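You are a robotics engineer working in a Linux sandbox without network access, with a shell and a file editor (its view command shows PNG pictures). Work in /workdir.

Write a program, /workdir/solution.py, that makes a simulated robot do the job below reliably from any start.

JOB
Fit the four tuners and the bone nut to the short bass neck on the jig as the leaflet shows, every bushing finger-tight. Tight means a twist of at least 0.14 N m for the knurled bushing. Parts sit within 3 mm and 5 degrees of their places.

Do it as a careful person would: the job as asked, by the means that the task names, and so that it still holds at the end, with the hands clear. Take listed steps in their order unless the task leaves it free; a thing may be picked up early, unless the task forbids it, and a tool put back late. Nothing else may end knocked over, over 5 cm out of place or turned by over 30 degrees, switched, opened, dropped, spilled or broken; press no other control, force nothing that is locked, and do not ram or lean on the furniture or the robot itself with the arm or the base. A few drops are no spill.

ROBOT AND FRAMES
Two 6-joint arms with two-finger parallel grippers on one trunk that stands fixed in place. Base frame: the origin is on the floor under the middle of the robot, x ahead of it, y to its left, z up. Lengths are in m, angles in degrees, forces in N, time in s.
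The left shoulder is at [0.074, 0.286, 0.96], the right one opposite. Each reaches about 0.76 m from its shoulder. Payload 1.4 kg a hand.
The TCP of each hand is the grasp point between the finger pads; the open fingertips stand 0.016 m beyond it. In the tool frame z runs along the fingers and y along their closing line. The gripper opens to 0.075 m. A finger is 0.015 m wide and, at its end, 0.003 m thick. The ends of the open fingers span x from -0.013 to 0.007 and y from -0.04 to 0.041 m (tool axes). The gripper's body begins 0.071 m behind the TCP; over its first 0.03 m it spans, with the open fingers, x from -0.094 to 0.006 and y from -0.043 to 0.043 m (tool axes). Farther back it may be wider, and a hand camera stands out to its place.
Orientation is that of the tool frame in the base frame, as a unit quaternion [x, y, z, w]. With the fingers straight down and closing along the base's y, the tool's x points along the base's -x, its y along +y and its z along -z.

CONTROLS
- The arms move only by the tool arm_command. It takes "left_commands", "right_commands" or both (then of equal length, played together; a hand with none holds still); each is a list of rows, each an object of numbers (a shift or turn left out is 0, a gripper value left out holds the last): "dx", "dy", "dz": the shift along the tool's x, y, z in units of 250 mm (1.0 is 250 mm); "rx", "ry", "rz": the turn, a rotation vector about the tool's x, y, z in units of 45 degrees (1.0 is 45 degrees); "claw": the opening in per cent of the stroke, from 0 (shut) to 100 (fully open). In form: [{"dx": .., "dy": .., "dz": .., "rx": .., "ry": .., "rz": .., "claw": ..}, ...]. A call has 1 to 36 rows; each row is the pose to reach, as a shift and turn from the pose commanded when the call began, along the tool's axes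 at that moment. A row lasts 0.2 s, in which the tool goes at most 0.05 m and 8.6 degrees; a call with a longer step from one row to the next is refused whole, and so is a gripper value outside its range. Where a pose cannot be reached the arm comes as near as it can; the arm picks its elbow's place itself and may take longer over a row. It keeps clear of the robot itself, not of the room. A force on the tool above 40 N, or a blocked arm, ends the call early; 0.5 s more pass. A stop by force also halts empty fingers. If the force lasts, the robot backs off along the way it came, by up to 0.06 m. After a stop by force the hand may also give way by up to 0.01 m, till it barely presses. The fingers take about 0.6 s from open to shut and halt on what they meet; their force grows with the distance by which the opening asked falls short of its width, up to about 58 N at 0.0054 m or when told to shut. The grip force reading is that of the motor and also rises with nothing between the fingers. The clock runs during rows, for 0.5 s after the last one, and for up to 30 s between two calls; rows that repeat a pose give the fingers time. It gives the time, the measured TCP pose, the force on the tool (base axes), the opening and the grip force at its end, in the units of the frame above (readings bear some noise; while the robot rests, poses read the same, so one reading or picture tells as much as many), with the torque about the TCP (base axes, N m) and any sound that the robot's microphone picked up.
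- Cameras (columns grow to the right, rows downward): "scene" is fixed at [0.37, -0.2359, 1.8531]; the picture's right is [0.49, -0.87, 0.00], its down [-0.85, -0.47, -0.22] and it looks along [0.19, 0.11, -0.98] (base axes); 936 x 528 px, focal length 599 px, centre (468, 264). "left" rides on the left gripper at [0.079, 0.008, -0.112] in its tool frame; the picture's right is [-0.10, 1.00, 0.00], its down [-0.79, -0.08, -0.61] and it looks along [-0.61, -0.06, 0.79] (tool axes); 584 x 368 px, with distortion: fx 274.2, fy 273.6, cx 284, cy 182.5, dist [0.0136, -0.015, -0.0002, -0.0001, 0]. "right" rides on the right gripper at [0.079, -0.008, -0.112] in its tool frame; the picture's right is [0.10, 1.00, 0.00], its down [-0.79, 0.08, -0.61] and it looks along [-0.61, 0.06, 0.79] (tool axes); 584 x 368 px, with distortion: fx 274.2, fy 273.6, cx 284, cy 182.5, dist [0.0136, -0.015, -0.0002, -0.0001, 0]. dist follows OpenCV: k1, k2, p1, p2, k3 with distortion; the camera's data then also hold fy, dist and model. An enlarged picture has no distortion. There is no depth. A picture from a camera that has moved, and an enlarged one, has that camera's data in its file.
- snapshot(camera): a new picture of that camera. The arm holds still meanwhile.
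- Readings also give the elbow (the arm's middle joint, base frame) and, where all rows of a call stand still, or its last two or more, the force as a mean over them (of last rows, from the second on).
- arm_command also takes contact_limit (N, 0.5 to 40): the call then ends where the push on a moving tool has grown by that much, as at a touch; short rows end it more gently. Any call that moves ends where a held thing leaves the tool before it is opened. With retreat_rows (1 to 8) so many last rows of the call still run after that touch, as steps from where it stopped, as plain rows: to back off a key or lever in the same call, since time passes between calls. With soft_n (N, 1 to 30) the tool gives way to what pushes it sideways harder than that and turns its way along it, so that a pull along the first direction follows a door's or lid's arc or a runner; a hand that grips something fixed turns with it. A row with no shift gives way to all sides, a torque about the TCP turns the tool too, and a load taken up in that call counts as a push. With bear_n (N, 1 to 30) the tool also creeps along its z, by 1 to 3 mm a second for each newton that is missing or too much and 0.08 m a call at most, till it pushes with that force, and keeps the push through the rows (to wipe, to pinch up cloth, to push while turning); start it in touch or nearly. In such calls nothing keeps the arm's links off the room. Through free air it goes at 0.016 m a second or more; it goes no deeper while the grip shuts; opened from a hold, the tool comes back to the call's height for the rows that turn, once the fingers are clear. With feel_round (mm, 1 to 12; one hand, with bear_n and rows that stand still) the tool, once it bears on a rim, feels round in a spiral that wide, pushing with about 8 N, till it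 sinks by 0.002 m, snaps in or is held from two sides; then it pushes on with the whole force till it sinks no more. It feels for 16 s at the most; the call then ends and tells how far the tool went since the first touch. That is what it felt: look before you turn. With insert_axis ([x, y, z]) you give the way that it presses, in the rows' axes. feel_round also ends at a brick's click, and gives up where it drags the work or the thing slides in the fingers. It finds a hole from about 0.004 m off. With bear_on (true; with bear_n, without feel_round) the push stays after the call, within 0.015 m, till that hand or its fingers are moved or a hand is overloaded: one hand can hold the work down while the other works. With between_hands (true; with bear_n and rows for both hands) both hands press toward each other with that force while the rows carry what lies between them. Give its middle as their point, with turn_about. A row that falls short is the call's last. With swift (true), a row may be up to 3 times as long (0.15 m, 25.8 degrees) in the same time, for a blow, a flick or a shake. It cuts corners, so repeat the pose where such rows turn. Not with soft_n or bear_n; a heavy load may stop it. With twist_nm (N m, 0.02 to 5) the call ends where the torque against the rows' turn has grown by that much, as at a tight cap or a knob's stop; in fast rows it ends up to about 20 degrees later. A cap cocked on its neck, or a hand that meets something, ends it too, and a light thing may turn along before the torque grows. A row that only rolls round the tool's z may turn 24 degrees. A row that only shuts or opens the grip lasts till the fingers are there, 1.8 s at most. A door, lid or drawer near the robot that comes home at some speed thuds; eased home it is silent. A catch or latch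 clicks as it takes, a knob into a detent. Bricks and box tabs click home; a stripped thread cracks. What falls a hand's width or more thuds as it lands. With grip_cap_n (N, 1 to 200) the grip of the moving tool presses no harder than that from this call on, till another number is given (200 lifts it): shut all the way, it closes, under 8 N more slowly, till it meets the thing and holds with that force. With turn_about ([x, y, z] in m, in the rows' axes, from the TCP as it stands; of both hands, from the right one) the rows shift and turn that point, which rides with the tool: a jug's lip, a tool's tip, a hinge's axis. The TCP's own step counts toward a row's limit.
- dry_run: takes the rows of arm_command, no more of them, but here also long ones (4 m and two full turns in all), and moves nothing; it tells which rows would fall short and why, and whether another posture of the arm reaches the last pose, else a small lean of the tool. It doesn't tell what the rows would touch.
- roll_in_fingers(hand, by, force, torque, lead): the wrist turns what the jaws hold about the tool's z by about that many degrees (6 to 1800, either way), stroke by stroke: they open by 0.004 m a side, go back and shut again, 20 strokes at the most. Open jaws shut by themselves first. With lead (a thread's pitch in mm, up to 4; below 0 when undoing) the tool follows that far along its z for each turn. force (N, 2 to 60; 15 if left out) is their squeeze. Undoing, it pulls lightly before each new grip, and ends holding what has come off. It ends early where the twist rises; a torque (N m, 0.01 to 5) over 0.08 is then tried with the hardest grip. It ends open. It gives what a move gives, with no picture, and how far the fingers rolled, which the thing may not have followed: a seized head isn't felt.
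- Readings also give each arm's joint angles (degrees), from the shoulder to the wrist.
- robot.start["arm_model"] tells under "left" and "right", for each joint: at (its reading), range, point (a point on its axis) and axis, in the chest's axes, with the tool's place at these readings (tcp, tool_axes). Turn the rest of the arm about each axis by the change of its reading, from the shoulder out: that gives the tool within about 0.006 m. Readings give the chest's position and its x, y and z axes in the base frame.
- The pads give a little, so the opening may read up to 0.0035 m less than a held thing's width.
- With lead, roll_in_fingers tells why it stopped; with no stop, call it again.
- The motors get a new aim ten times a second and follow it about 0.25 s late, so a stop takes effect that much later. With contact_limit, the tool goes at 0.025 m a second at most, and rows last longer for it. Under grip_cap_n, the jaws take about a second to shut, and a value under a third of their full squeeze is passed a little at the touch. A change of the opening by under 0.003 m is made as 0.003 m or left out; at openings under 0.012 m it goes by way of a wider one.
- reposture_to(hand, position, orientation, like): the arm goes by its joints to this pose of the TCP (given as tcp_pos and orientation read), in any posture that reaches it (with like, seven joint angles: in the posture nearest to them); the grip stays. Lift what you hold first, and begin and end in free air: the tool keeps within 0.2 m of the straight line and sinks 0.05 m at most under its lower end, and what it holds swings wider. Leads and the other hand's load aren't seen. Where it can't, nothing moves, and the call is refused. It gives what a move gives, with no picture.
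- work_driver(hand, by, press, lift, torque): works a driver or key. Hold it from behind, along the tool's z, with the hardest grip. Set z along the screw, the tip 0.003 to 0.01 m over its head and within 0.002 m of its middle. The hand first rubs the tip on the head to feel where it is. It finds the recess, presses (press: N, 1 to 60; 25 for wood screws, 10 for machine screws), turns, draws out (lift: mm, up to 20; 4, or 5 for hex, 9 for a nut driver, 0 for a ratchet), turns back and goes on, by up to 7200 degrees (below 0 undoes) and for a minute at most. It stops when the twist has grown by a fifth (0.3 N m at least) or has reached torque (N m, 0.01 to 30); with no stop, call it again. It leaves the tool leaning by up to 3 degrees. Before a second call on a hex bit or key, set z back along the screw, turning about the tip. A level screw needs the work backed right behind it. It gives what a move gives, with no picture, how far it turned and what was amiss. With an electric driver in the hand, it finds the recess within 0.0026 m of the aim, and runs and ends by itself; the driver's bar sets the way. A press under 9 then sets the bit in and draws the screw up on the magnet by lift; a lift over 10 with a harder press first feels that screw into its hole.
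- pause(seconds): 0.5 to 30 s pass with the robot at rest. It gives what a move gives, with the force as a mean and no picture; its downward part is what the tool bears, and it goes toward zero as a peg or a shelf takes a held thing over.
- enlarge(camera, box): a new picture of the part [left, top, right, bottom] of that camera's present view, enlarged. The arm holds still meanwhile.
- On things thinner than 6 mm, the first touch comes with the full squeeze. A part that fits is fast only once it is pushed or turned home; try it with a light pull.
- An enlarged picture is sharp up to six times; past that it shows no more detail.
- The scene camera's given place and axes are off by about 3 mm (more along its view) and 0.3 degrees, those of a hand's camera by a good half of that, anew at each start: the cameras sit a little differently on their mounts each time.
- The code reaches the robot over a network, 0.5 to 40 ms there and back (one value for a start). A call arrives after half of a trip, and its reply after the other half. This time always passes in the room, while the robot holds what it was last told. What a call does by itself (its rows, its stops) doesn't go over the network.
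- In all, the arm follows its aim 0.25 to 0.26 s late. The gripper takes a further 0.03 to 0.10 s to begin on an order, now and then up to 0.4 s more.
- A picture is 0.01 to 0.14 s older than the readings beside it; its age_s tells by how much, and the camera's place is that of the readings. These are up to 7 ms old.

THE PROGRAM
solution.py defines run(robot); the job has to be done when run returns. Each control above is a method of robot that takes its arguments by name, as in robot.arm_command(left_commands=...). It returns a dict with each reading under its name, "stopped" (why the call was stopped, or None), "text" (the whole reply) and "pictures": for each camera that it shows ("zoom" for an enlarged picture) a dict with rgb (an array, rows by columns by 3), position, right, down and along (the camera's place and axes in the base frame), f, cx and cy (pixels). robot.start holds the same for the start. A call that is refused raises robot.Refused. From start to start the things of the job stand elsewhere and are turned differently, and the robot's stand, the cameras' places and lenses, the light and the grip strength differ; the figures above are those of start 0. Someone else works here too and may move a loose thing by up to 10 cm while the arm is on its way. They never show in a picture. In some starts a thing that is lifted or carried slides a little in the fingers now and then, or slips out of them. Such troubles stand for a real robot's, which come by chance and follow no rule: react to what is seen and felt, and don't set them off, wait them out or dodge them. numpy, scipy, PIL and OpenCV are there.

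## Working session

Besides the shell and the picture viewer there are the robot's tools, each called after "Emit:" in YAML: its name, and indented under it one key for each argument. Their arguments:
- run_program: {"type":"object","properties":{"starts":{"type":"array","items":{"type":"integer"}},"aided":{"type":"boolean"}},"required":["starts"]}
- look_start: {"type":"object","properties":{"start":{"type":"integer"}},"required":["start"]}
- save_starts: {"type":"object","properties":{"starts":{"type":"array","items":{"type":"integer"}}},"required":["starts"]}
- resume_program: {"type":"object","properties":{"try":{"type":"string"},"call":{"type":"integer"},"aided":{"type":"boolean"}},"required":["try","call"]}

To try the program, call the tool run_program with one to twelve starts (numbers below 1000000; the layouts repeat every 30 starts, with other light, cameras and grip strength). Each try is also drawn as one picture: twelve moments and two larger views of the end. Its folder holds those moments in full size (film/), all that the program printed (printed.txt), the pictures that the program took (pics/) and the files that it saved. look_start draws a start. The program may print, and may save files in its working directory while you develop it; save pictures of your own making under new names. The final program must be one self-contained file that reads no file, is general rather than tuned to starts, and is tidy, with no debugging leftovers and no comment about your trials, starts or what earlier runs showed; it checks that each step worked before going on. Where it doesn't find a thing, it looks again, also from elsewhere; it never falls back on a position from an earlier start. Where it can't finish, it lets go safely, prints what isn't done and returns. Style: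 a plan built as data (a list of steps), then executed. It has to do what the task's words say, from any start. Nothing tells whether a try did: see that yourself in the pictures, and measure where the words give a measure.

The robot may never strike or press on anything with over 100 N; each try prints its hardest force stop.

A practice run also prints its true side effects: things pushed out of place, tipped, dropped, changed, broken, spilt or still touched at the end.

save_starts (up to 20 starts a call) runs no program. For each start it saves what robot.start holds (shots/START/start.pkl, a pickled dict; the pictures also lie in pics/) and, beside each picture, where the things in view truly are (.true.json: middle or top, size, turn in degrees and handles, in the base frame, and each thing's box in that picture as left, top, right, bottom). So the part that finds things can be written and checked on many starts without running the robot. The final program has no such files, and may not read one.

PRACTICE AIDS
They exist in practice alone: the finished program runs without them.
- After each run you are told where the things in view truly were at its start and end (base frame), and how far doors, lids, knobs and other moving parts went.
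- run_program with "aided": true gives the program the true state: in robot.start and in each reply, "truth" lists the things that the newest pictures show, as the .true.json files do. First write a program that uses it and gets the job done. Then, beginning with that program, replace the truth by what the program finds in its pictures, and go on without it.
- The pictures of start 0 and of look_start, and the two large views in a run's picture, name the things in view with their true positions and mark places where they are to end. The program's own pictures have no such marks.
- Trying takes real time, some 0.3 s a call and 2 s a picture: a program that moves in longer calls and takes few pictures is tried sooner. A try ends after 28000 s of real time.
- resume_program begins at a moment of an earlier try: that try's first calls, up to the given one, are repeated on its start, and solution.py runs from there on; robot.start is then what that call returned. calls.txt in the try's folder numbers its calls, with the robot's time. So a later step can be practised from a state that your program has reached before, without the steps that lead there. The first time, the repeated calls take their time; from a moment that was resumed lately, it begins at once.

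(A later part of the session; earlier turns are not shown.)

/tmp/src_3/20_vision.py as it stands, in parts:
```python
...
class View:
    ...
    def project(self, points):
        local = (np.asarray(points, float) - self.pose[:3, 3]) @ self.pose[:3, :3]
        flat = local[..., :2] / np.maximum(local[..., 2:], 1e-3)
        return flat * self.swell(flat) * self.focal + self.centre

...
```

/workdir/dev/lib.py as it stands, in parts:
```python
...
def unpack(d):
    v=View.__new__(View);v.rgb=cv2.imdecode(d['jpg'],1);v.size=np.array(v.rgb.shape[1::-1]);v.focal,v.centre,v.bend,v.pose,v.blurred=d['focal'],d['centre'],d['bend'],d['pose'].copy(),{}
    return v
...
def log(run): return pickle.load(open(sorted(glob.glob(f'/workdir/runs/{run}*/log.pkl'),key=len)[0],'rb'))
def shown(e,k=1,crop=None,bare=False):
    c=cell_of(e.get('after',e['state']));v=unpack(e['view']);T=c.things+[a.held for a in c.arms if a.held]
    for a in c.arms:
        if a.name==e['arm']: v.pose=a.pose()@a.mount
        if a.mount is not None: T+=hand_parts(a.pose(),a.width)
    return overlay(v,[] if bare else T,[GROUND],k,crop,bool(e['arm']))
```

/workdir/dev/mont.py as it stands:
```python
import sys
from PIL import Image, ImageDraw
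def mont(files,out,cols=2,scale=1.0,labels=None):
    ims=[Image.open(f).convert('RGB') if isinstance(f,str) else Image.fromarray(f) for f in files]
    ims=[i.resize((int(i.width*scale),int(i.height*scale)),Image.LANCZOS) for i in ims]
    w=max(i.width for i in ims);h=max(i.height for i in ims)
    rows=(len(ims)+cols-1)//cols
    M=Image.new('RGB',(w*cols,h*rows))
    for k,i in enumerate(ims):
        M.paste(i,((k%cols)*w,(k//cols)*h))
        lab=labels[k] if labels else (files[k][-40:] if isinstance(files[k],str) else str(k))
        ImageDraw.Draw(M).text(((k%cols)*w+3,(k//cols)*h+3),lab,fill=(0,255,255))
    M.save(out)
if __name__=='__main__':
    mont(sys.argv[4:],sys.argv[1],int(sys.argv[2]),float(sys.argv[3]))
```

Emit:
run_program:
  starts: [32,44,46,75,76,97,135,17,18,19]

```text
start 32: the program ran to its end; ended at 910 s after 614 calls; force stops 0; side effects: none; picture: runs/042_start32/film.png
truly, at the start (base frame, m): short bass neck middle [0.534, 0.123, 0.755], turned -89.0 degrees; bone nut middle [0.6, -0.05, 0.745], turned -180.0 degrees; bass tuner middle [0.473, 0.485, 0.766], turned -54.0 degrees; washer middle [0.414, 0.114, 0.756], turned -90.0 degrees; bass tuner middle [0.405, 0.31, 0.766], turned -96.0 degrees; washer middle [0.414, 0.066, 0.756], turned -90.0 degrees; bass tuner middle [0.397, 0.424, 0.766], turned 1.0 degrees; washer middle [0.414, 0.018, 0.756], turned -90.0 degrees; bass tuner middle [0.4, 0.224, 0.766], turned 32.0 degrees; washer middle [0.415, -0.03, 0.756], turned -90.0 degrees; knurled bushing middle [0.576, -0.315, 0.744], turned -23.0 degrees; knurled bushing middle [0.496, -0.332, 0.744], turned 77.0 degrees; knurled bushing middle [0.559, -0.259, 0.744], turned -2.0 degrees;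 knurled bushing middle [0.414, -0.182, 0.744], turned 65.0 degrees; washer rest middle [0.414, 0.014, 0.747], turned -90.0 degrees
truly, at the end (base frame, m): short bass neck middle [0.643, 0.101, 0.779], turned -90.0 degrees; bone nut middle [0.647, 0.185, 0.794], turned -90.0 degrees; bass tuner middle [0.68, 0.365, 0.784], turned -90.0 degrees; washer middle [0.66, 0.365, 0.787], turned -37.0 degrees; bass tuner middle [0.68, 0.275, 0.784], turned -90.0 degrees; washer middle [0.66, 0.32, 0.787], turned -35.0 degrees; bass tuner middle [0.68, 0.23, 0.784], turned -90.0 degrees; washer middle [0.66, 0.275, 0.787], turned -58.0 degrees; bass tuner middle [0.68, 0.32, 0.784], turned -90.0 degrees; washer middle [0.659, 0.23, 0.787], turned -37.0 degrees; knurled bushing middle [0.66, 0.23, 0.798], turned -33.0 degrees; knurled bushing middle [0.66, 0.275, 0.798], turned 76.0 degrees; knurled bushing middle [0.66, 0.32, 0.798], turned -4.0 degrees; knurled bushing middle [0.66, 0.365, 0.798], turned 92.0 degrees
bushing 3 on its post: the bushing is not where it was

start 44: the program ran to its end; ended at 566 s after 440 calls; force stops 0; side effects: none; picture: runs/042_start44/film.png
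truly, at the start (base frame, m): short bass neck middle [0.548, 0.134, 0.755], turned -89.0 degrees; bone nut middle [0.371, -0.074, 0.745], turned 118.0 degrees; bass tuner middle [0.424, 0.435, 0.766], turned -54.0 degrees; washer middle [0.429, 0.102, 0.756], turned -88.0 degrees; bass tuner middle [0.44, 0.353, 0.766], turned -111.0 degrees; washer middle [0.431, 0.054, 0.756], turned -88.0 degrees; bass tuner middle [0.415, 0.295, 0.766], turned -94.0 degrees; washer middle [0.432, 0.006, 0.756], turned -88.0 degrees; bass tuner middle [0.407, 0.186, 0.766], turned 140.0 degrees; washer middle [0.434, -0.041, 0.756], turned -88.0 degrees; knurled bushing middle [0.523, -0.315, 0.744], turned 120.0 degrees; knurled bushing middle [0.38, -0.321, 0.744], turned -125.0 degrees; knurled bushing middle [0.424, -0.227, 0.744], turned 64.0 degrees; knurled bushing middle [0.481, -0.163, 0.744], turned 74.0 degrees; washer rest middle [0.433, 0.003, 0.747], turned -88.0 degrees
truly, at the end (base frame, m): short bass neck middle [0.558, 0.131, 0.755], turned -87.0 degrees; bone nut middle [0.371, -0.074, 0.745], turned 118.0 degrees; bass tuner middle [0.68, 0.23, 0.784], turned -90.0 degrees; washer middle [0.429, 0.102, 0.756], turned -88.0 degrees; bass tuner middle [0.68, 0.365, 0.784], turned -90.0 degrees; washer middle [0.431, 0.054, 0.756], turned -88.0 degrees; bass tuner middle [0.68, 0.321, 0.784], turned -90.0 degrees; washer middle [0.432, 0.006, 0.756], turned -88.0 degrees; bass tuner middle [0.68, 0.275, 0.784], turned -90.0 degrees; washer middle [0.434, -0.041, 0.756], turned -88.0 degrees; knurled bushing middle [0.523, -0.315, 0.744], turned 120.0 degrees; knurled bushing middle [0.38, -0.321, 0.744], turned -125.0 degrees; knurled bushing middle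 [0.424, -0.227, 0.744], turned 64.0 degrees; knurled bushing middle [0.481, -0.163, 0.744], turned 74.0 degrees
the neck over the posts: the neck is not seen in the fingers
the neck over the posts: the neck does not go over the posts
the neck over the posts: the neck does not go over the posts
the neck over the posts: the neck is not seen in the fingers
the neck over the posts: the left arm was stopped: stopped in row 1 (left hand): the held thing left the tool; the commanded pose is now the measured one
the neck over the posts: the neck does not go over the posts

start 46: the program ran to its end; ended at 641 s after 457 calls; force stops 0; side effects: none; picture: runs/042_start46/film.png
truly, at the start (base frame, m): short bass neck middle [0.485, 0.21, 0.755], turned -91.0 degrees; bone nut middle [0.39, -0.137, 0.745], turned -83.0 degrees; bass tuner middle [0.391, 0.48, 0.766], turned -81.0 degrees; washer middle [0.347, 0.214, 0.756], turned -90.0 degrees; bass tuner middle [0.383, 0.428, 0.766], turned -94.0 degrees; washer middle [0.347, 0.166, 0.756], turned -90.0 degrees; bass tuner middle [0.389, 0.576, 0.766], turned 101.0 degrees; washer middle [0.346, 0.118, 0.756], turned -90.0 degrees; bass tuner middle [0.356, 0.346, 0.766], turned 20.0 degrees; washer middle [0.346, 0.07, 0.756], turned -90.0 degrees; knurled bushing middle [0.376, -0.227, 0.744], turned 30.0 degrees; knurled bushing middle [0.399, -0.077, 0.744], turned 130.0 degrees; knurled bushing middle [0.528, -0.19, 0.744], turned -3.0 degrees; knurled bushing middle [0.493, -0.139, 0.744], turned 62.0 degrees; washer rest middle [0.346, 0.114, 0.747], turned -90.0 degrees
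truly, at the end (base frame, m): short bass neck middle [0.592, 0.201, 0.779], turned -90.0 degrees; bone nut middle [0.597, 0.284, 0.794], turned -90.0 degrees; bass tuner middle [0.63, 0.42, 0.784], turned -90.0 degrees; washer middle [0.61, 0.465, 0.787], turned -90.0 degrees; bass tuner middle [0.63, 0.33, 0.784], turned -90.0 degrees; washer middle [0.61, 0.419, 0.787], turned -51.0 degrees; bass tuner middle [0.63, 0.465, 0.784], turned -90.0 degrees; washer middle [0.609, 0.375, 0.787], turned -31.0 degrees; bass tuner middle [0.63, 0.375, 0.784], turned -90.0 degrees; washer middle [0.609, 0.329, 0.787], turned -49.0 degrees; knurled bushing middle [0.61, 0.33, 0.798], turned 32.0 degrees; knurled bushing middle [0.61, 0.465, 0.798], turned 124.0 degrees; knurled bushing middle [0.61, 0.375, 0.798], turned -4.0 degrees; knurled bushing middle [0.61, 0.42, 0.798], turned 67.0 degrees

start 75: the program ran to its end; ended at 754 s after 520 calls; force stops 0; side effects: none; picture: runs/042_start75/film.png
truly, at the start (base frame, m): short bass neck middle [0.586, 0.246, 0.755], turned -93.0 degrees; bone nut middle [0.56, -0.112, 0.745], turned 157.0 degrees; bass tuner middle [0.461, 0.454, 0.766], turned -77.0 degrees; washer middle [0.498, 0.138, 0.756], turned -94.0 degrees; bass tuner middle [0.472, 0.366, 0.766], turned -136.0 degrees; washer middle [0.494, 0.09, 0.756], turned -94.0 degrees; bass tuner middle [0.5, 0.544, 0.766], turned -1.0 degrees; washer middle [0.491, 0.043, 0.756], turned -94.0 degrees; bass tuner middle [0.475, 0.225, 0.766], turned 174.0 degrees; washer middle [0.487, -0.005, 0.756], turned -94.0 degrees; knurled bushing middle [0.467, -0.173, 0.744], turned 61.0 degrees; knurled bushing middle [0.535, -0.264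, 0.744], turned -51.0 degrees; knurled bushing middle [0.454, -0.233, 0.744], turned 7.0 degrees; knurled bushing middle [0.549, -0.164, 0.744], turned -110.0 degrees; valve middle [0.568, -0.445, 0.793], turned -90.0 degrees; valve holder middle [0.568, -0.445, 0.751], turned -90.0 degrees
truly, at the end (base frame, m): short bass neck middle [0.691, 0.152, 0.779], turned -91.0 degrees; bone nut middle [0.696, 0.235, 0.794], turned 90.0 degrees; bass tuner middle [0.73, 0.28, 0.784], turned -90.0 degrees; washer middle [0.71, 0.415, 0.787], turned -57.0 degrees; bass tuner middle [0.73, 0.37, 0.784], turned -90.0 degrees; washer middle [0.71, 0.37, 0.787], turned -49.0 degrees; bass tuner middle [0.73, 0.415, 0.784], turned -90.0 degrees; washer middle [0.71, 0.325, 0.787], turned -58.0 degrees; bass tuner middle [0.73, 0.325, 0.784], turned -90.0 degrees; washer middle [0.709, 0.28, 0.787], turned -14.0 degrees; knurled bushing middle [0.71, 0.37, 0.798], turned 68.0 degrees; knurled bushing middle [0.71, 0.28, 0.798], turned -51.0 degrees; knurled bushing middle [0.71, 0.325, 0.798], turned 51.0 degrees; knurled bushing middle [0.71, 0.415, 0.798], turned -93.0 degrees
the nut in its slot: the nut does not sit in its place

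start 76: the program ran to its end; ended at 824 s after 538 calls; force stops 0; side effects: none; picture: runs/042_start76/film.png
truly, at the start (base frame, m): short bass neck middle [0.485, 0.21, 0.755], turned -91.0 degrees; bone nut middle [0.39, -0.137, 0.745], turned -83.0 degrees; bass tuner middle [0.391, 0.48, 0.766], turned -81.0 degrees; washer middle [0.347, 0.214, 0.756], turned -90.0 degrees; bass tuner middle [0.383, 0.428, 0.766], turned -94.0 degrees; washer middle [0.347, 0.166, 0.756], turned -90.0 degrees; bass tuner middle [0.389, 0.576, 0.766], turned 101.0 degrees; washer middle [0.346, 0.118, 0.756], turned -90.0 degrees; bass tuner middle [0.356, 0.346, 0.766], turned 20.0 degrees; washer middle [0.346, 0.07, 0.756], turned -90.0 degrees; knurled bushing middle [0.376, -0.227, 0.744], turned 30.0 degrees; knurled bushing middle [0.399, -0.077, 0.744], turned 130.0 degrees; knurled bushing middle [0.528, -0.19, 0.744], turned -3.0 degrees; knurled bushing middle [0.493, -0.139, 0.744], turned 62.0 degrees; washer rest middle [0.346, 0.114, 0.747], turned -90.0 degrees
truly, at the end (base frame, m): short bass neck middle [0.591, 0.201, 0.779], turned -91.0 degrees; bone nut middle [0.599, 0.285, 0.794], turned -90.0 degrees; bass tuner middle [0.63, 0.42, 0.784], turned -90.0 degrees; washer middle [0.61, 0.464, 0.787], turned -55.0 degrees; bass tuner middle [0.63, 0.329, 0.784], turned -90.0 degrees; washer middle [0.61, 0.329, 0.787], turned -52.0 degrees; bass tuner middle [0.63, 0.465, 0.784], turned -90.0 degrees; washer middle [0.61, 0.419, 0.787], turned -44.0 degrees; bass tuner middle [0.63, 0.375, 0.784], turned -90.0 degrees; washer middle [0.61, 0.374, 0.787], turned -68.0 degrees; knurled bushing middle [0.61, 0.33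, 0.798], turned 36.0 degrees; knurled bushing middle [0.61, 0.465, 0.798], turned 134.0 degrees; knurled bushing middle [0.61, 0.375, 0.798], turned 14.0 degrees; knurled bushing middle [0.61, 0.42, 0.798], turned 73.0 degrees
the neck over the posts: the left arm was stopped: stopped in row 7 (left hand): the held thing left the tool; the commanded pose is now the measured one
washer 4 on its post: the washer is not where it was
bushing 3 on its post: the left camera does not show what it should

start 97: the program ran to its end; ended at 837 s after 612 calls; force stops 0; side effects: none; picture: runs/042_start97/film.png
truly, at the start (base frame, m): short bass neck middle [0.484, 0.124, 0.755], turned -90.0 degrees; bone nut middle [0.42, 0.057, 0.745], turned 159.0 degrees; bass tuner middle [0.422, 0.477, 0.766], turned -70.0 degrees; washer middle [0.383, 0.09, 0.756], turned -90.0 degrees; bass tuner middle [0.37, 0.375, 0.766], turned -66.0 degrees; washer middle [0.383, 0.042, 0.756], turned -90.0 degrees; bass tuner middle [0.374, 0.266, 0.766], turned -35.0 degrees; washer middle [0.383, -0.006, 0.756], turned -90.0 degrees; bass tuner middle [0.382, 0.179, 0.766], turned -97.0 degrees; washer middle [0.383, -0.054, 0.756], turned -90.0 degrees; knurled bushing middle [0.33, -0.012, 0.744], turned -38.0 degrees; knurled bushing middle [0.473, -0.277, 0.744], turned -128.0 degrees; knurled bushing middle [0.516, -0.221, 0.744], turned 147.0 degrees; knurled bushing middle [0.401, -0.19, 0.744], turned -110.0 degrees; washer rest middle [0.383, -0.01, 0.747], turned -90.0 degrees
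truly, at the end (base frame, m): short bass neck middle [0.592, 0.102, 0.779], turned -90.0 degrees; bone nut middle [0.596, 0.185, 0.794], turned -90.0 degrees; bass tuner middle [0.63, 0.365, 0.784], turned -90.0 degrees; washer middle [0.61, 0.365, 0.787], turned -36.0 degrees; bass tuner middle [0.63, 0.23, 0.784], turned -90.0 degrees; washer middle [0.61, 0.32, 0.787], turned -52.0 degrees; bass tuner middle [0.63, 0.32, 0.784], turned -90.0 degrees; washer middle [0.61, 0.275, 0.787], turned -29.0 degrees; bass tuner middle [0.63, 0.275, 0.784], turned -90.0 degrees; washer middle [0.61, 0.23, 0.787], turned -55.0 degrees; knurled bushing middle [0.61, 0.365, 0.798], turned -43.0 degrees; knurled bushing middle [0.61, 0.23, 0.798], turned -125.0 degrees; knurled bushing middle [0.61, 0.32, 0.798], turned 146.0 degrees; knurled bushing middle [0.61, 0.275, 0.798], turned -110.0 degrees
washer 3 on its post: the left arm was stopped: stopped in row 1 (left hand): the held thing left the tool; the commanded pose is now the measured one
the nut in its slot: the nut does not sit in its place

start 135: the program ran to its end; ended at 865 s after 601 calls; force stops 0; side effects: none; picture: runs/042_start135/film.png
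truly, at the start (base frame, m): short bass neck middle [0.586, 0.246, 0.755], turned -93.0 degrees; bone nut middle [0.56, -0.112, 0.745], turned 157.0 degrees; bass tuner middle [0.461, 0.454, 0.766], turned -77.0 degrees; washer middle [0.498, 0.138, 0.756], turned -94.0 degrees; bass tuner middle [0.472, 0.366, 0.766], turned -136.0 degrees; washer middle [0.494, 0.09, 0.756], turned -94.0 degrees; bass tuner middle [0.5, 0.544, 0.766], turned -1.0 degrees; washer middle [0.491, 0.043, 0.756], turned -94.0 degrees; bass tuner middle [0.475, 0.225, 0.766], turned 174.0 degrees; washer middle [0.487, -0.005, 0.756], turned -94.0 degrees; knurled bushing middle [0.467, -0.173, 0.744], turned 61.0 degrees; knurled bushing middle [0.535, -0.264, 0.744], turned -51.0 degrees; knurled bushing middle [0.454, -0.233, 0.744], turned 7.0 degrees; knurled bushing middle [0.549, -0.164, 0.744], turned -110.0 degrees; valve middle [0.568, -0.445, 0.793], turned -90.0 degrees; washer rest middle [0.49, 0.039, 0.747], turned -94.0 degrees
truly, at the end (base frame, m): short bass neck middle [0.691, 0.152, 0.779], turned -91.0 degrees; bone nut middle [0.696, 0.236, 0.794], turned 90.0 degrees; bass tuner middle [0.73, 0.28, 0.784], turned -90.0 degrees; washer middle [0.71, 0.416, 0.787], turned -23.0 degrees; bass tuner middle [0.73, 0.37, 0.784], turned -90.0 degrees; washer middle [0.71, 0.37, 0.787], turned -35.0 degrees; bass tuner middle [0.73, 0.416, 0.784], turned -90.0 degrees; washer middle [0.71, 0.326, 0.787], turned -56.0 degrees; bass tuner middle [0.73, 0.325, 0.784], turned -90.0 degrees; washer middle [0.709, 0.28, 0.787], turned -57.0 degrees; knurled bushing middle [0.71, 0.37, 0.798], turned 74.0 degrees; knurled bushing middle [0.71, 0.28, 0.798], turned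 -51.0 degrees; knurled bushing middle [0.71, 0.325, 0.798], turned 49.0 degrees; knurled bushing middle [0.71, 0.415, 0.798], turned -72.0 degrees
tuner 2 in its pocket: the fingers missed the tuner
the nut in its slot: the nut does not sit in its place

start 17: the program ran to its end; ended at 946 s after 668 calls; force stops 0; side effects: none; picture: runs/042_start17/film.png
truly, at the start (base frame, m): short bass neck middle [0.588, 0.102, 0.755], turned -90.0 degrees; bone nut middle [0.524, -0.084, 0.745], turned -45.0 degrees; bass tuner middle [0.445, 0.341, 0.766], turned 41.0 degrees; washer middle [0.477, 0.083, 0.756], turned -90.0 degrees; bass tuner middle [0.485, 0.485, 0.766], turned -8.0 degrees; washer middle [0.477, 0.035, 0.756], turned -90.0 degrees; bass tuner middle [0.466, 0.247, 0.766], turned -74.0 degrees; washer middle [0.477, -0.013, 0.756], turned -90.0 degrees; bass tuner middle [0.49, 0.177, 0.766], turned -114.0 degrees; washer middle [0.477, -0.061, 0.756], turned -90.0 degrees; knurled bushing middle [0.462, -0.229, 0.744], turned -159.0 degrees; knurled bushing middle [0.437, -0.277, 0.744], turned -66.0 degrees; knurled bushing middle [0.597, -0.298, 0.744], turned 34.0 degrees; knurled bushing middle [0.417, -0.087, 0.744], turned -180.0 degrees; washer rest middle [0.477, -0.017, 0.747], turned -90.0 degrees; valve middle [0.568, -0.495, 0.793], turned -90.0 degrees
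truly, at the end (base frame, m): short bass neck middle [0.69, 0.102, 0.779], turned -91.0 degrees; bone nut middle [0.444, 0.148, 0.745], turned -91.0 degrees; bass tuner middle [0.73, 0.32, 0.784], turned -91.0 degrees; washer middle [0.711, 0.365, 0.787], turned -50.0 degrees; bass tuner middle [0.731, 0.365, 0.784], turned -90.0 degrees; washer middle [0.709, 0.32, 0.787], turned -58.0 degrees; bass tuner middle [0.729, 0.23, 0.784], turned -90.0 degrees; washer middle [0.709, 0.275, 0.787], turned -61.0 degrees; bass tuner middle [0.73, 0.275, 0.784], turned -90.0 degrees; washer middle [0.709, 0.23, 0.787], turned -58.0 degrees; knurled bushing middle [0.71, 0.32, 0.798], turned -148.0 degrees; knurled bushing middle [0.709, 0.23, 0.798], turned -48.0 degrees; knurled bushing middle [0.71, 0.275, 0.798], turned 32.0 degrees; knurled bushing middle [0.711, 0.365, 0.798], turned -177.0 degrees
tuner 2 in its pocket: the tuner is not where it was
the nut in its slot: the nut does not go into its place
the nut in its slot: the fingers missed the nut
the nut in its slot: the fingers missed the nut
the nut in its slot: the fingers missed the nut
the nut in its slot: the fingers missed the nut
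the nut in its slot: the fingers missed the nut

start 18: the program ran to its end; ended at 892 s after 579 calls; force stops 0; side effects: none; picture: runs/042_start18/film.png
truly, at the start (base frame, m): short bass neck middle [0.59, 0.067, 0.755], turned -93.0 degrees; bone nut middle [0.683, -0.324, 0.745], turned 129.0 degrees; bass tuner middle [0.598, 0.403, 0.766], turned -105.0 degrees; washer middle [0.492, 0.018, 0.756], turned -95.0 degrees; bass tuner middle [0.458, 0.328, 0.766], turned 25.0 degrees; washer middle [0.488, -0.029, 0.756], turned -95.0 degrees; bass tuner middle [0.484, 0.224, 0.766], turned -103.0 degrees; washer middle [0.483, -0.077, 0.756], turned -95.0 degrees; bass tuner middle [0.468, 0.146, 0.766], turned -11.0 degrees; washer middle [0.479, -0.125, 0.756], turned -95.0 degrees; knurled bushing middle [0.418, -0.173, 0.744], turned 93.0 degrees; knurled bushing middle [0.517, -0.399, 0.744], turned -76.0 degrees; knurled bushing middle [0.447, -0.295, 0.744], turned -24.0 degrees; knurled bushing middle [0.547, -0.318, 0.744], turned -155.0 degrees; washer rest middle [0.483, -0.081, 0.747], turned -95.0 degrees; valve middle [0.568, -0.545, 0.793], turned -90.0 degrees
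truly, at the end (base frame, m): short bass neck middle [0.693, 0.052, 0.779], turned -90.0 degrees; bone nut middle [0.699, 0.136, 0.794], turned 90.0 degrees; bass tuner middle [0.73, 0.315, 0.784], turned -90.0 degrees; washer middle [0.709, 0.315, 0.787], turned -56.0 degrees; bass tuner middle [0.73, 0.27, 0.784], turned -90.0 degrees; washer middle [0.709, 0.27, 0.787], turned -61.0 degrees; bass tuner middle [0.73, 0.225, 0.784], turned -90.0 degrees; washer middle [0.71, 0.226, 0.787], turned -62.0 degrees; bass tuner middle [0.73, 0.18, 0.784], turned -90.0 degrees; washer middle [0.709, 0.181, 0.787], turned -77.0 degrees; knurled bushing middle [0.71, 0.315, 0.798], turned 95.0 degrees; knurled bushing middle [0.71, 0.18, 0.798], turned -56.0 degrees; knurled bushing middle [0.71, 0.225, 0.798], turned -21.0 degrees; knurled bushing middle [0.71, 0.27, 0.798], turned -154.0 degrees
tuner 1 in its pocket: the tuner is not where it was
the nut in its slot: the nut does not sit in its place

start 19: the program ran to its end; ended at 1363 s after 948 calls; force stops 0; side effects: none; picture: runs/042_start19/film.png
truly, at the start (base frame, m): short bass neck middle [0.545, 0.103, 0.755], turned -88.0 degrees; bone nut middle [0.506, -0.284, 0.745], turned -29.0 degrees; bass tuner middle [0.404, 0.417, 0.766], turned 158.0 degrees; washer middle [0.41, 0.071, 0.756], turned -86.0 degrees; bass tuner middle [0.405, 0.327, 0.766], turned -85.0 degrees; washer middle [0.413, 0.023, 0.756], turned -86.0 degrees; bass tuner middle [0.41, 0.247, 0.766], turned -118.0 degrees; washer middle [0.416, -0.024, 0.756], turned -86.0 degrees; bass tuner middle [0.551, 0.453, 0.766], turned 132.0 degrees; washer middle [0.419, -0.072, 0.756], turned -86.0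 degrees; knurled bushing middle [0.547, -0.319, 0.744], turned -114.0 degrees; knurled bushing middle [0.46, -0.184, 0.744], turned 157.0 degrees; knurled bushing middle [0.413, -0.22, 0.744], turned -47.0 degrees; knurled bushing middle [0.445, -0.315, 0.744], turned -62.0 degrees; washer rest middle [0.416, -0.028, 0.747], turned -86.0 degrees
truly, at the end (base frame, m): short bass neck middle [0.545, 0.103, 0.755], turned -88.0 degrees; bone nut middle [0.506, -0.284, 0.745], turned -29.0 degrees; bass tuner middle [0.68, 0.32, 0.784], turned -89.0 degrees; washer middle [0.41, 0.071, 0.756], turned -86.0 degrees; bass tuner middle [0.68, 0.275, 0.784], turned -91.0 degrees; washer middle [0.413, 0.023, 0.756], turned -86.0 degrees; bass tuner middle [0.605, 0.302, 0.775], turned -178.0 degrees; washer middle [0.416, -0.024, 0.756], turned -86.0 degrees; bass tuner middle [0.68, 0.365, 0.784], turned -91.0 degrees; washer middle [0.419, -0.072, 0.756], turned -86.0 degrees; knurled bushing middle [0.547, -0.319, 0.744], turned -114.0 degrees; knurled bushing middle [0.46, -0.184, 0.744], turned 157.0 degrees; knurled bushing middle [0.413, -0.22, 0.744], turned -47.0 degrees; knurled bushing middle [0.445, -0.315, 0.744], turned -62.0 degrees
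tuner 3 in its pocket: the left arm was stopped: stopped in row 9 (left hand): the held thing left the tool; the commanded pose is now the measured one
tuner 3 in its pocket: the tuner does not go into its place
tuner 4 in its pocket: the tuner is not where it was
tuner 4 in its pocket: the tuner is not where it was
tuner 4 in its pocket: the tuner is not where it was
tuner 4 in its pocket: the fingers missed the tuner
tuner 4 in its pocket: the tuner is not where it was
tuner 4 in its pocket: the tuner is not where it was
```

```bash
cd /workdir; grep -h AUDIT runs/042_*/log.txt | awk '{print $4,$6,$7}' | sort | uniq -c; for d in runs/042_*; do echo $d; grep -B3 WRONG $d/log.txt | grep -v AUDIT.*OK| cut -c1-120; done; grep -nE "STEP|LEG|PRINT|SURVEY|!|HALT" runs/042_start19/log.txt | cut -c1-220
```

```text
     32 bushing empty OK
     32 bushing there OK
      8 nut empty OK
     36 tuner there OK
     32 washer empty OK
     32 washer there OK
runs/042_start135
runs/042_start17
runs/042_start18
runs/042_start19
runs/042_start32
runs/042_start44
runs/042_start46
runs/042_start75
runs/042_start76
runs/042_start97
1:[0 0s] STEP tuner 1 in its pocket
2:[14 10s] SURVEY [('tuner', 4), ('bushing', 4), ('washer', 4), ('neck', 1), ('rest', 1), ('nut', 1)]
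3:[14 10s] LEG tuner left 570,470 y48 l16 -> 510,461 y-78 l16 w 11.8 tilt 0 stage cost 4.0 cpu 5.3
7:[20 39s] LEG tuner left 569,471 y-18 l16 -> 511,459 y120 l16 w 11.8 tilt 0 stage cost 4.0 cpu 6.1
20:[39 74s] LEG tuner left 505,460 y0 l32 -> 662,369 y0 l32 w 11.8 tilt 0.0 last cost 0.6 cpu 2.2
43:[60 104s] STEP tuner 2 in its pocket
44:[60 104s] LEG tuner left 414,443 y-70 l36 -> 662,321 y42 l36 w 11.8 tilt 0.0 last cost 0.8 cpu 2.0
65:[85 140s] STEP tuner 3 in its pocket
66:[85 140s] LEG tuner left 394,261 y-28 l32 -> 662,279 y0 l32 w 11.8 tilt 0.0 last cost 0.6 cpu 2.7
74:[95 161s]   ! stopped in row 9 (left hand): the held thing left the tool; the commanded pose is now the measured one []
75:[95 161s]   HALT time_s: 160.7 | left_tcp_pos: [0.6206, 0.2672, 0.8632] | left_orientation: [0.057, 0.946, -0.018, 0.318] | left_ft_force: [0.4, -0.2, -0.1] | left_moment: [0.02, 0.0, -0.03] | left_grip_width: 0.0056 
76:[95 161s] PRINT tuner 3 in its pocket: the left arm was stopped: stopped in row 9 (left hand): the held thing left the tool; the commanded pose is now the measured one
94:[142 306s] SURVEY [('bushing', 4), ('washer', 4), ('neck', 1), ('rest', 1), ('tuner', 1), ('nut', 1)]
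95:[142 306s] LEG tuner left 385,328 y5 l32 -> 662,279 y0 l32 w 11.8 tilt 0.0 last cost 0.6 cpu 2.4
230:[507 707s] PRINT tuner 3 in its pocket: the tuner does not go into its place
239:[531 752s] SURVEY [('bushing', 4), ('washer', 4), ('tuner', 2), ('neck', 1), ('rest', 1), ('nut', 1)]
240:[531 752s] LEG tuner left 382,329 y4 l32 -> 662,279 y0 l32 w 11.8 tilt 0.0 last cost 0.6 cpu 2.1
359:[792 1042s] STEP tuner 4 in its pocket
360:[792 1042s] LEG tuner left 539,20 y-91 l32 -> 662,234 y0 l32 w 11.8 tilt 0.0 last cost 0.6 cpu 1.9
363:[794 1048s] PRINT tuner 4 in its pocket: the tuner is not where it was
370:[817 1099s] SURVEY [('bushing', 4), ('washer', 4), ('neck', 1), ('rest', 1), ('nut', 1), ('tuner', 1)]
371:[817 1099s] LEG tuner left 598,278 y-80 l36 -> 662,232 y30 l36 w 11.8 tilt 0.0 last cost 1.8 cpu 1.5
374:[819 1104s] PRINT tuner 4 in its pocket: the tuner is not where it was
379:[838 1140s] SURVEY [('bushing', 4), ('washer', 4), ('neck', 1), ('rest', 1), ('nut', 1), ('tuner', 1)]
380:[838 1140s] LEG tuner left 540,-75 y-12 l36 -> 661,235 y-12 l36 w 11.8 tilt 0.0 last cost 0.7 cpu 2.1
383:[840 1152s] PRINT tuner 4 in its pocket: the tuner is not where it was
388:[859 1189s] SURVEY [('bushing', 4), ('washer', 4), ('neck', 1), ('rest', 1), ('nut', 1), ('tuner', 1)]
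389:[859 1189s] LEG tuner left 544,-73 y-66 l36 -> 662,232 y24 l36 w 11.8 tilt 0.0 last cost 0.7 cpu 2.2
409:[893 1240s] PRINT tuner 4 in its pocket: the fingers missed the tuner
416:[916 1291s] SURVEY [('bushing', 4), ('washer', 4), ('neck', 1), ('rest', 1), ('nut', 1), ('tuner', 1)]
417:[916 1291s] LEG tuner left 596,272 y46 l32 -> 662,236 y-24 l32 w 11.8 tilt 0.0 last cost 1.4 cpu 1.5
420:[918 1295s] PRINT tuner 4 in its pocket: the tuner is not where it was
427:[941 1346s] SURVEY [('bushing', 4), ('washer', 4), ('neck', 1), ('rest', 1), ('nut', 1), ('tuner', 1)]
428:[941 1346s] LEG tuner left 598,271 y70 l32 -> 662,234 y0 l32 w 11.8 tilt 0.0 last cost 1.8 cpu 1.6
431:[943 1351s] PRINT tuner 4 in its pocket: the tuner is not where it was
```

View /workdir/runs/042_start19/film.png

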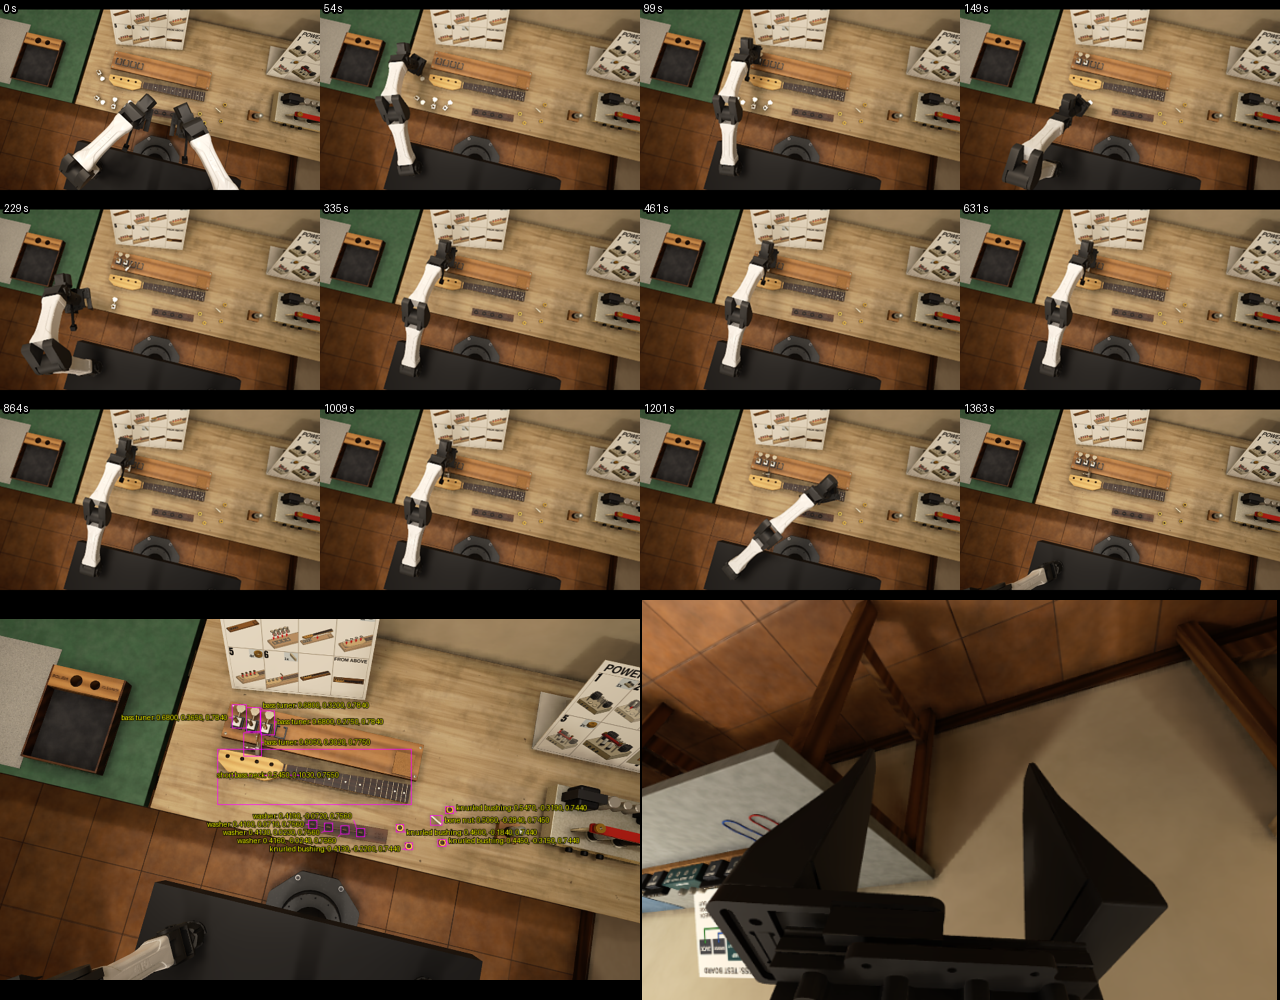

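```bash
cd /workdir/dev; cat > t98.py <<'E'
from lib import *
L=log('042_start19'); ims=[]
for e in [x for x in L if x['tag']=='panorama'][1:3]:
    v=unpack(e['view']); p=v.project(np.array([0.61,0.30,0.76])).astype(int)
    ims.append(cv2.resize(v.rgb[p[1]-92:p[1]+92,p[0]-146:p[0]+146],None,fx=2,fy=2,interpolation=cv2.INTER_CUBIC))
for n in (100,110,130,150,817,819):
    e=min([x for x in L if x['tag']=='look'],key=lambda x:abs(x['n']-n)); ims.append(shown(e,1,bare=True))
mont(ims,'/tmp/m.png',3)
E
python t98.py; sed -n 66,125p ../runs/042_start19/log.txt | cut -c1-170
```

```text
[85 140s] LEG tuner left 394,261 y-28 l32 -> 662,279 y0 l32 w 11.8 tilt 0.0 last cost 0.6 cpu 2.7
[87 147s] look l [0.  1.8 0.2 0.1 0.1 0.3] q 0.78 n 1124 cpu 0.5 el 143/140 c 13
[87 147s]  refit tuner [-0.2 -0.2 -0.   0.   0.   0.2] q 0.64 n 111 at [-268.5 -109.7   -0. ]
[88 149s]  settle [ 3.5 -4.8  4.1 -0.3 -0.9 -0.2] -> [-1.7 -2.2  1.8  0.   0.4  0. ] 1 steps 
[90 151s] look l [-0.  -0.3  0.5 -0.   0.  -0. ] q 0.79 n 1103 cpu 0.5 el 143/140 c 13
[90 151s]  refit tuner [-0.4  0.4 -0.   0.  -0.  -0.1] q 0.65 n 117 at [-268.9 -109.3   -0. ]
[92 154s]  settle [-0.8 -1.7 -4.4  0.1  0.6 -0.1] -> [ 0.9 -1.1  0.1 -0.1 -0.  -0. ] 2 steps 
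[93 156s]  fingers 4.8 -> 10.9  36 N
[95 161s]   ! stopped in row 9 (left hand): the held thing left the tool; the commanded pose is now the measured one []
[95 161s]   HALT time_s: 160.7 | left_tcp_pos: [0.6206, 0.2672, 0.8632] | left_orientation: [0.057, 0.946, -0.018, 0.318] | left_ft_force: [0.4, -0.2, -0.1] | left_moment
[95 161s] PRINT tuner 3 in its pocket: the left arm was stopped: stopped in row 9 (left hand): the held thing left the tool; the commanded pose is now the measured one
[97 163s]  fingers 17.6 -> 17.7  0 N
[102 172s] ABOVE tuner False q 0.32 n 205
[113 188s] look l [-0.5 -1.4  0.1  0.  -0.1 -0.4] q 0.76 n 663 cpu 0.2 el 106/103 c 12
[115 200s] look l [-0.1  0.5  0.3  0.   0.   0.1] q 0.81 n 1337 cpu 0.4 el 70/65 c 12
[117 210s] look l [ 0.8  0.9 -0.1 -0.1 -0.2  0.2] q 0.81 n 458 cpu 0.3 el 105/102 c 11
[119 220s] look l [-0.2 -0.2  0.1 -0.   0.  -0.1] q 0.83 n 792 cpu 0.2 el 72/67 c 11
[121 229s] look l [-0.3 -0.4  0.2 -0.1 -0.1  0.1] q 0.81 n 383 cpu 0.3 el 105/103 c 11
[123 238s] look l [ 0.2 -0.9 -0.  -0.1  0.1 -0.1] q 0.82 n 615 cpu 0.3 el 70/66 c 12
[126 255s] look r [ 1.8  9.3  0.3  1.2 -1.7  3. ] q 0.74 n 726 cpu 0.7 el 86/89 c -8
[128 258s] look r [ 1.3 -1.1  0.6 -0.2 -0.3 -0.3] q 0.77 n 927 cpu 0.5 el 92/94 c -8
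[130 261s] look r [ 0.3  0.3  0.1  0.5 -0.  -0.2] q 0.74 n 876 cpu 0.5 el 96/97 c -8
[132 264s] look r [ 0.9 -0.5  0.1 -0.2 -0.2  0.1] q 0.77 n 413 cpu 0.4 el 102/104 c -8
[134 274s] look r [-0.5 -0.6 -0.1 -0.1  0.  -0.1] q 0.75 n 778 cpu 0.2 el 65/68 c -9
[136 283s] look r [ 1.2 -0.3  0.5 -0.1 -0.1 -0.1] q 0.77 n 800 cpu 0.4 el 101/104 c -9
[138 294s] look r [ 0.3 -0.2  0.4  0.  -0.1  0.1] q 0.83 n 738 cpu 0.5 el 63/67 c -9
[140 300s] look r [ 0.4 -0.1  0.   0.  -0.  -0.1] q 0.81 n 421 cpu 0.3 el 101/103 c -9
[142 306s] look r [ 0.3  0.8  0.2  0.  -0.   0. ] q 0.84 n 326 cpu 0.2 el 63/67 c -9
[142 306s] SURVEY [('bushing', 4), ('washer', 4), ('neck', 1), ('rest', 1), ('tuner', 1), ('nut', 1)]
[142 306s] LEG tuner left 385,328 y5 l32 -> 662,279 y0 l32 w 11.8 tilt 0.0 last cost 0.6 cpu 2.4
[145 321s] look l [ 0.1 -0.4 -0.9  0.1  0.1 -0.1] q 0.76 n 562 cpu 0.4 el 147/144 c 12
[145 321s]  refit tuner [-0.   0.2 -0.   0.  -0.  -0. ] q 0.62 n 109 at [-276.3  -39.6   -0. ]
[146 323s]  settle [ 5.3 -0.8  5.1 -0.  -1.2  0.2] -> [ 1.5 -0.3  2.5 -0.1 -0.2  0.3] 1 steps 
[148 324s] look l [ 0.2  0.8  0.3 -0.  -0.   0. ] q 0.78 n 497 cpu 0.4 el 147/144 c 12
[148 324s]  refit tuner [-0.1 -0.3 -0.   0.   0.  -0. ] q 0.66 n 115 at [-276.4  -39.9   -0. ]
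[150 327s]  settle [ 2.7 -1.1 -4.5 -0.1  0.   0.3] -> [-0.6 -0.2  0.7  0.2  0.5  0.1] 2 steps 
[151 330s]  fingers 4.8 -> 10.9  33 N
[154 335s] look l [ 0.6  0.9 -0.2  0.2 -0.1  0.1] q 0.71 n 855 cpu 0.2 el 58/51 c 12
[154 335s]  refit tuner [ 0.1 -0.1 -0.  -0.3 -0.1  0. ] q 0.57 n 96 at [  0.8 -88.8  47.2]
[168 351s]  settle [  5.2  -1.5 -16.2   0.   -0.9  -0.1] -> [ -9.    0.1 -12.5   0.1   1.    0.2] 14 steps FAILED
[169 351s] look l [ 0.5  0.2  1.3  0.1 -0.1  0. ] q 0.64 n 919 cpu 0.2 el 54/47 c 11
[169 351s]  refit tuner [ 0.1  0.1 -0.5  0.  -0.3 -0.1] q 0.57 n 92 at [ 14.6 -90.   44.3]
[183 367s]  settle [ -9.4  -0.2 -13.3   0.1   1.5   0.3] -> [ -8.8  -0.4 -12.5   0.3   1.1  -0.6] 14 steps FAILED
[184 367s] look l [ 0.3  0.2  0.5  0.1 -0.1  0. ] q 0.64 n 918 cpu 0.2 el 54/47 c 11
[184 367s]  refit tuner [ 0.2  0.  -0.   0.  -0.3 -0. ] q 0.57 n 95 at [ 14.3 -89.5  43.9]
[198 383s]  settle [ -9.2  -0.7 -12.9   0.2   1.4  -0.6] -> [ -8.1   0.4 -13.7   0.2   0.6   0.3] 14 steps FAILED
[199 383s] look l [-0.4 -0.3 -0.4 -0.  -0.   0. ] q 0.62 n 921 cpu 0.2 el 52/44 c 12
[199 383s]  refit tuner [ 0.1  0.  -0.   0.1 -0.2 -0. ] q 0.58 n 96 at [ 13.2 -91.   44.3]
[213 399s]  settle [ -8.    0.7 -13.3   0.2   0.9   0.3] -> [ -7.5   0.2 -12.6  -0.3   0.4   0.2] 14 steps FAILED
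[214 401s]  press [ 2.9  0.6 -1.5  0.1 -0.6  0.1] of 25.6 F [-5.6, 0.5, 6.3] part [681.2 279.5  42.2]
[215 401s] look l [ 0.   0.   0.5  0.  -0.  -0. ] q 0.62 n 932 cpu 0.2 el 51/43 c 11
[215 401s]  refit tuner [ 0.1  0.1  0.   0.1 -0.2  0.1] q 0.60 n 95 at [ 15.9 -89.6  42.6]
[217 402s] look l [-0.1  0.1  0.4  0.  -0.  -0. ] q 0.61 n 930 cpu 0.2 el 50/43 c 11
[217 402s]  refit tuner [-0.   0.   0.5  0.1  0.  -0. ] q 0.59 n 94 at [ 16.8 -89.6  43.1]
[219 404s] look l [-0.4  0.1 -1.9 -0.   0.   0. ] q 0.62 n 929 cpu 0.2 el 50/42 c 12
[219 404s]  refit tuner [ 0.   0.   0.2  0.1 -0.   0.1] q 0.60 n 94 at [ 16.  -89.6  45.7]
[233 420s]  settle [-12.6  -0.6 -14.7  -0.8   1.3   0. ] -> [ -4.9   0.3 -14.7  -0.5   0.6   0. ] 14 steps FAILED
[234 420s] look l [-0.1 -0.1 -0.4 -0.   0.  -0. ] q 0.62 n 885 cpu 0.2 el 54/46 c 12
[234 420s]  refit tuner [ 0.1 -0.1  0.1 -0.1 -0.1 -0. ] q 0.61 n 94 at [  8.4 -90.8  45.4]
[248 436s]  settle [ -5.    0.5 -14.4  -0.4   0.7   0.1] -> [-8.2  0.3 -9.7 -0.8  1.   0.3] 14 steps FAILED
```

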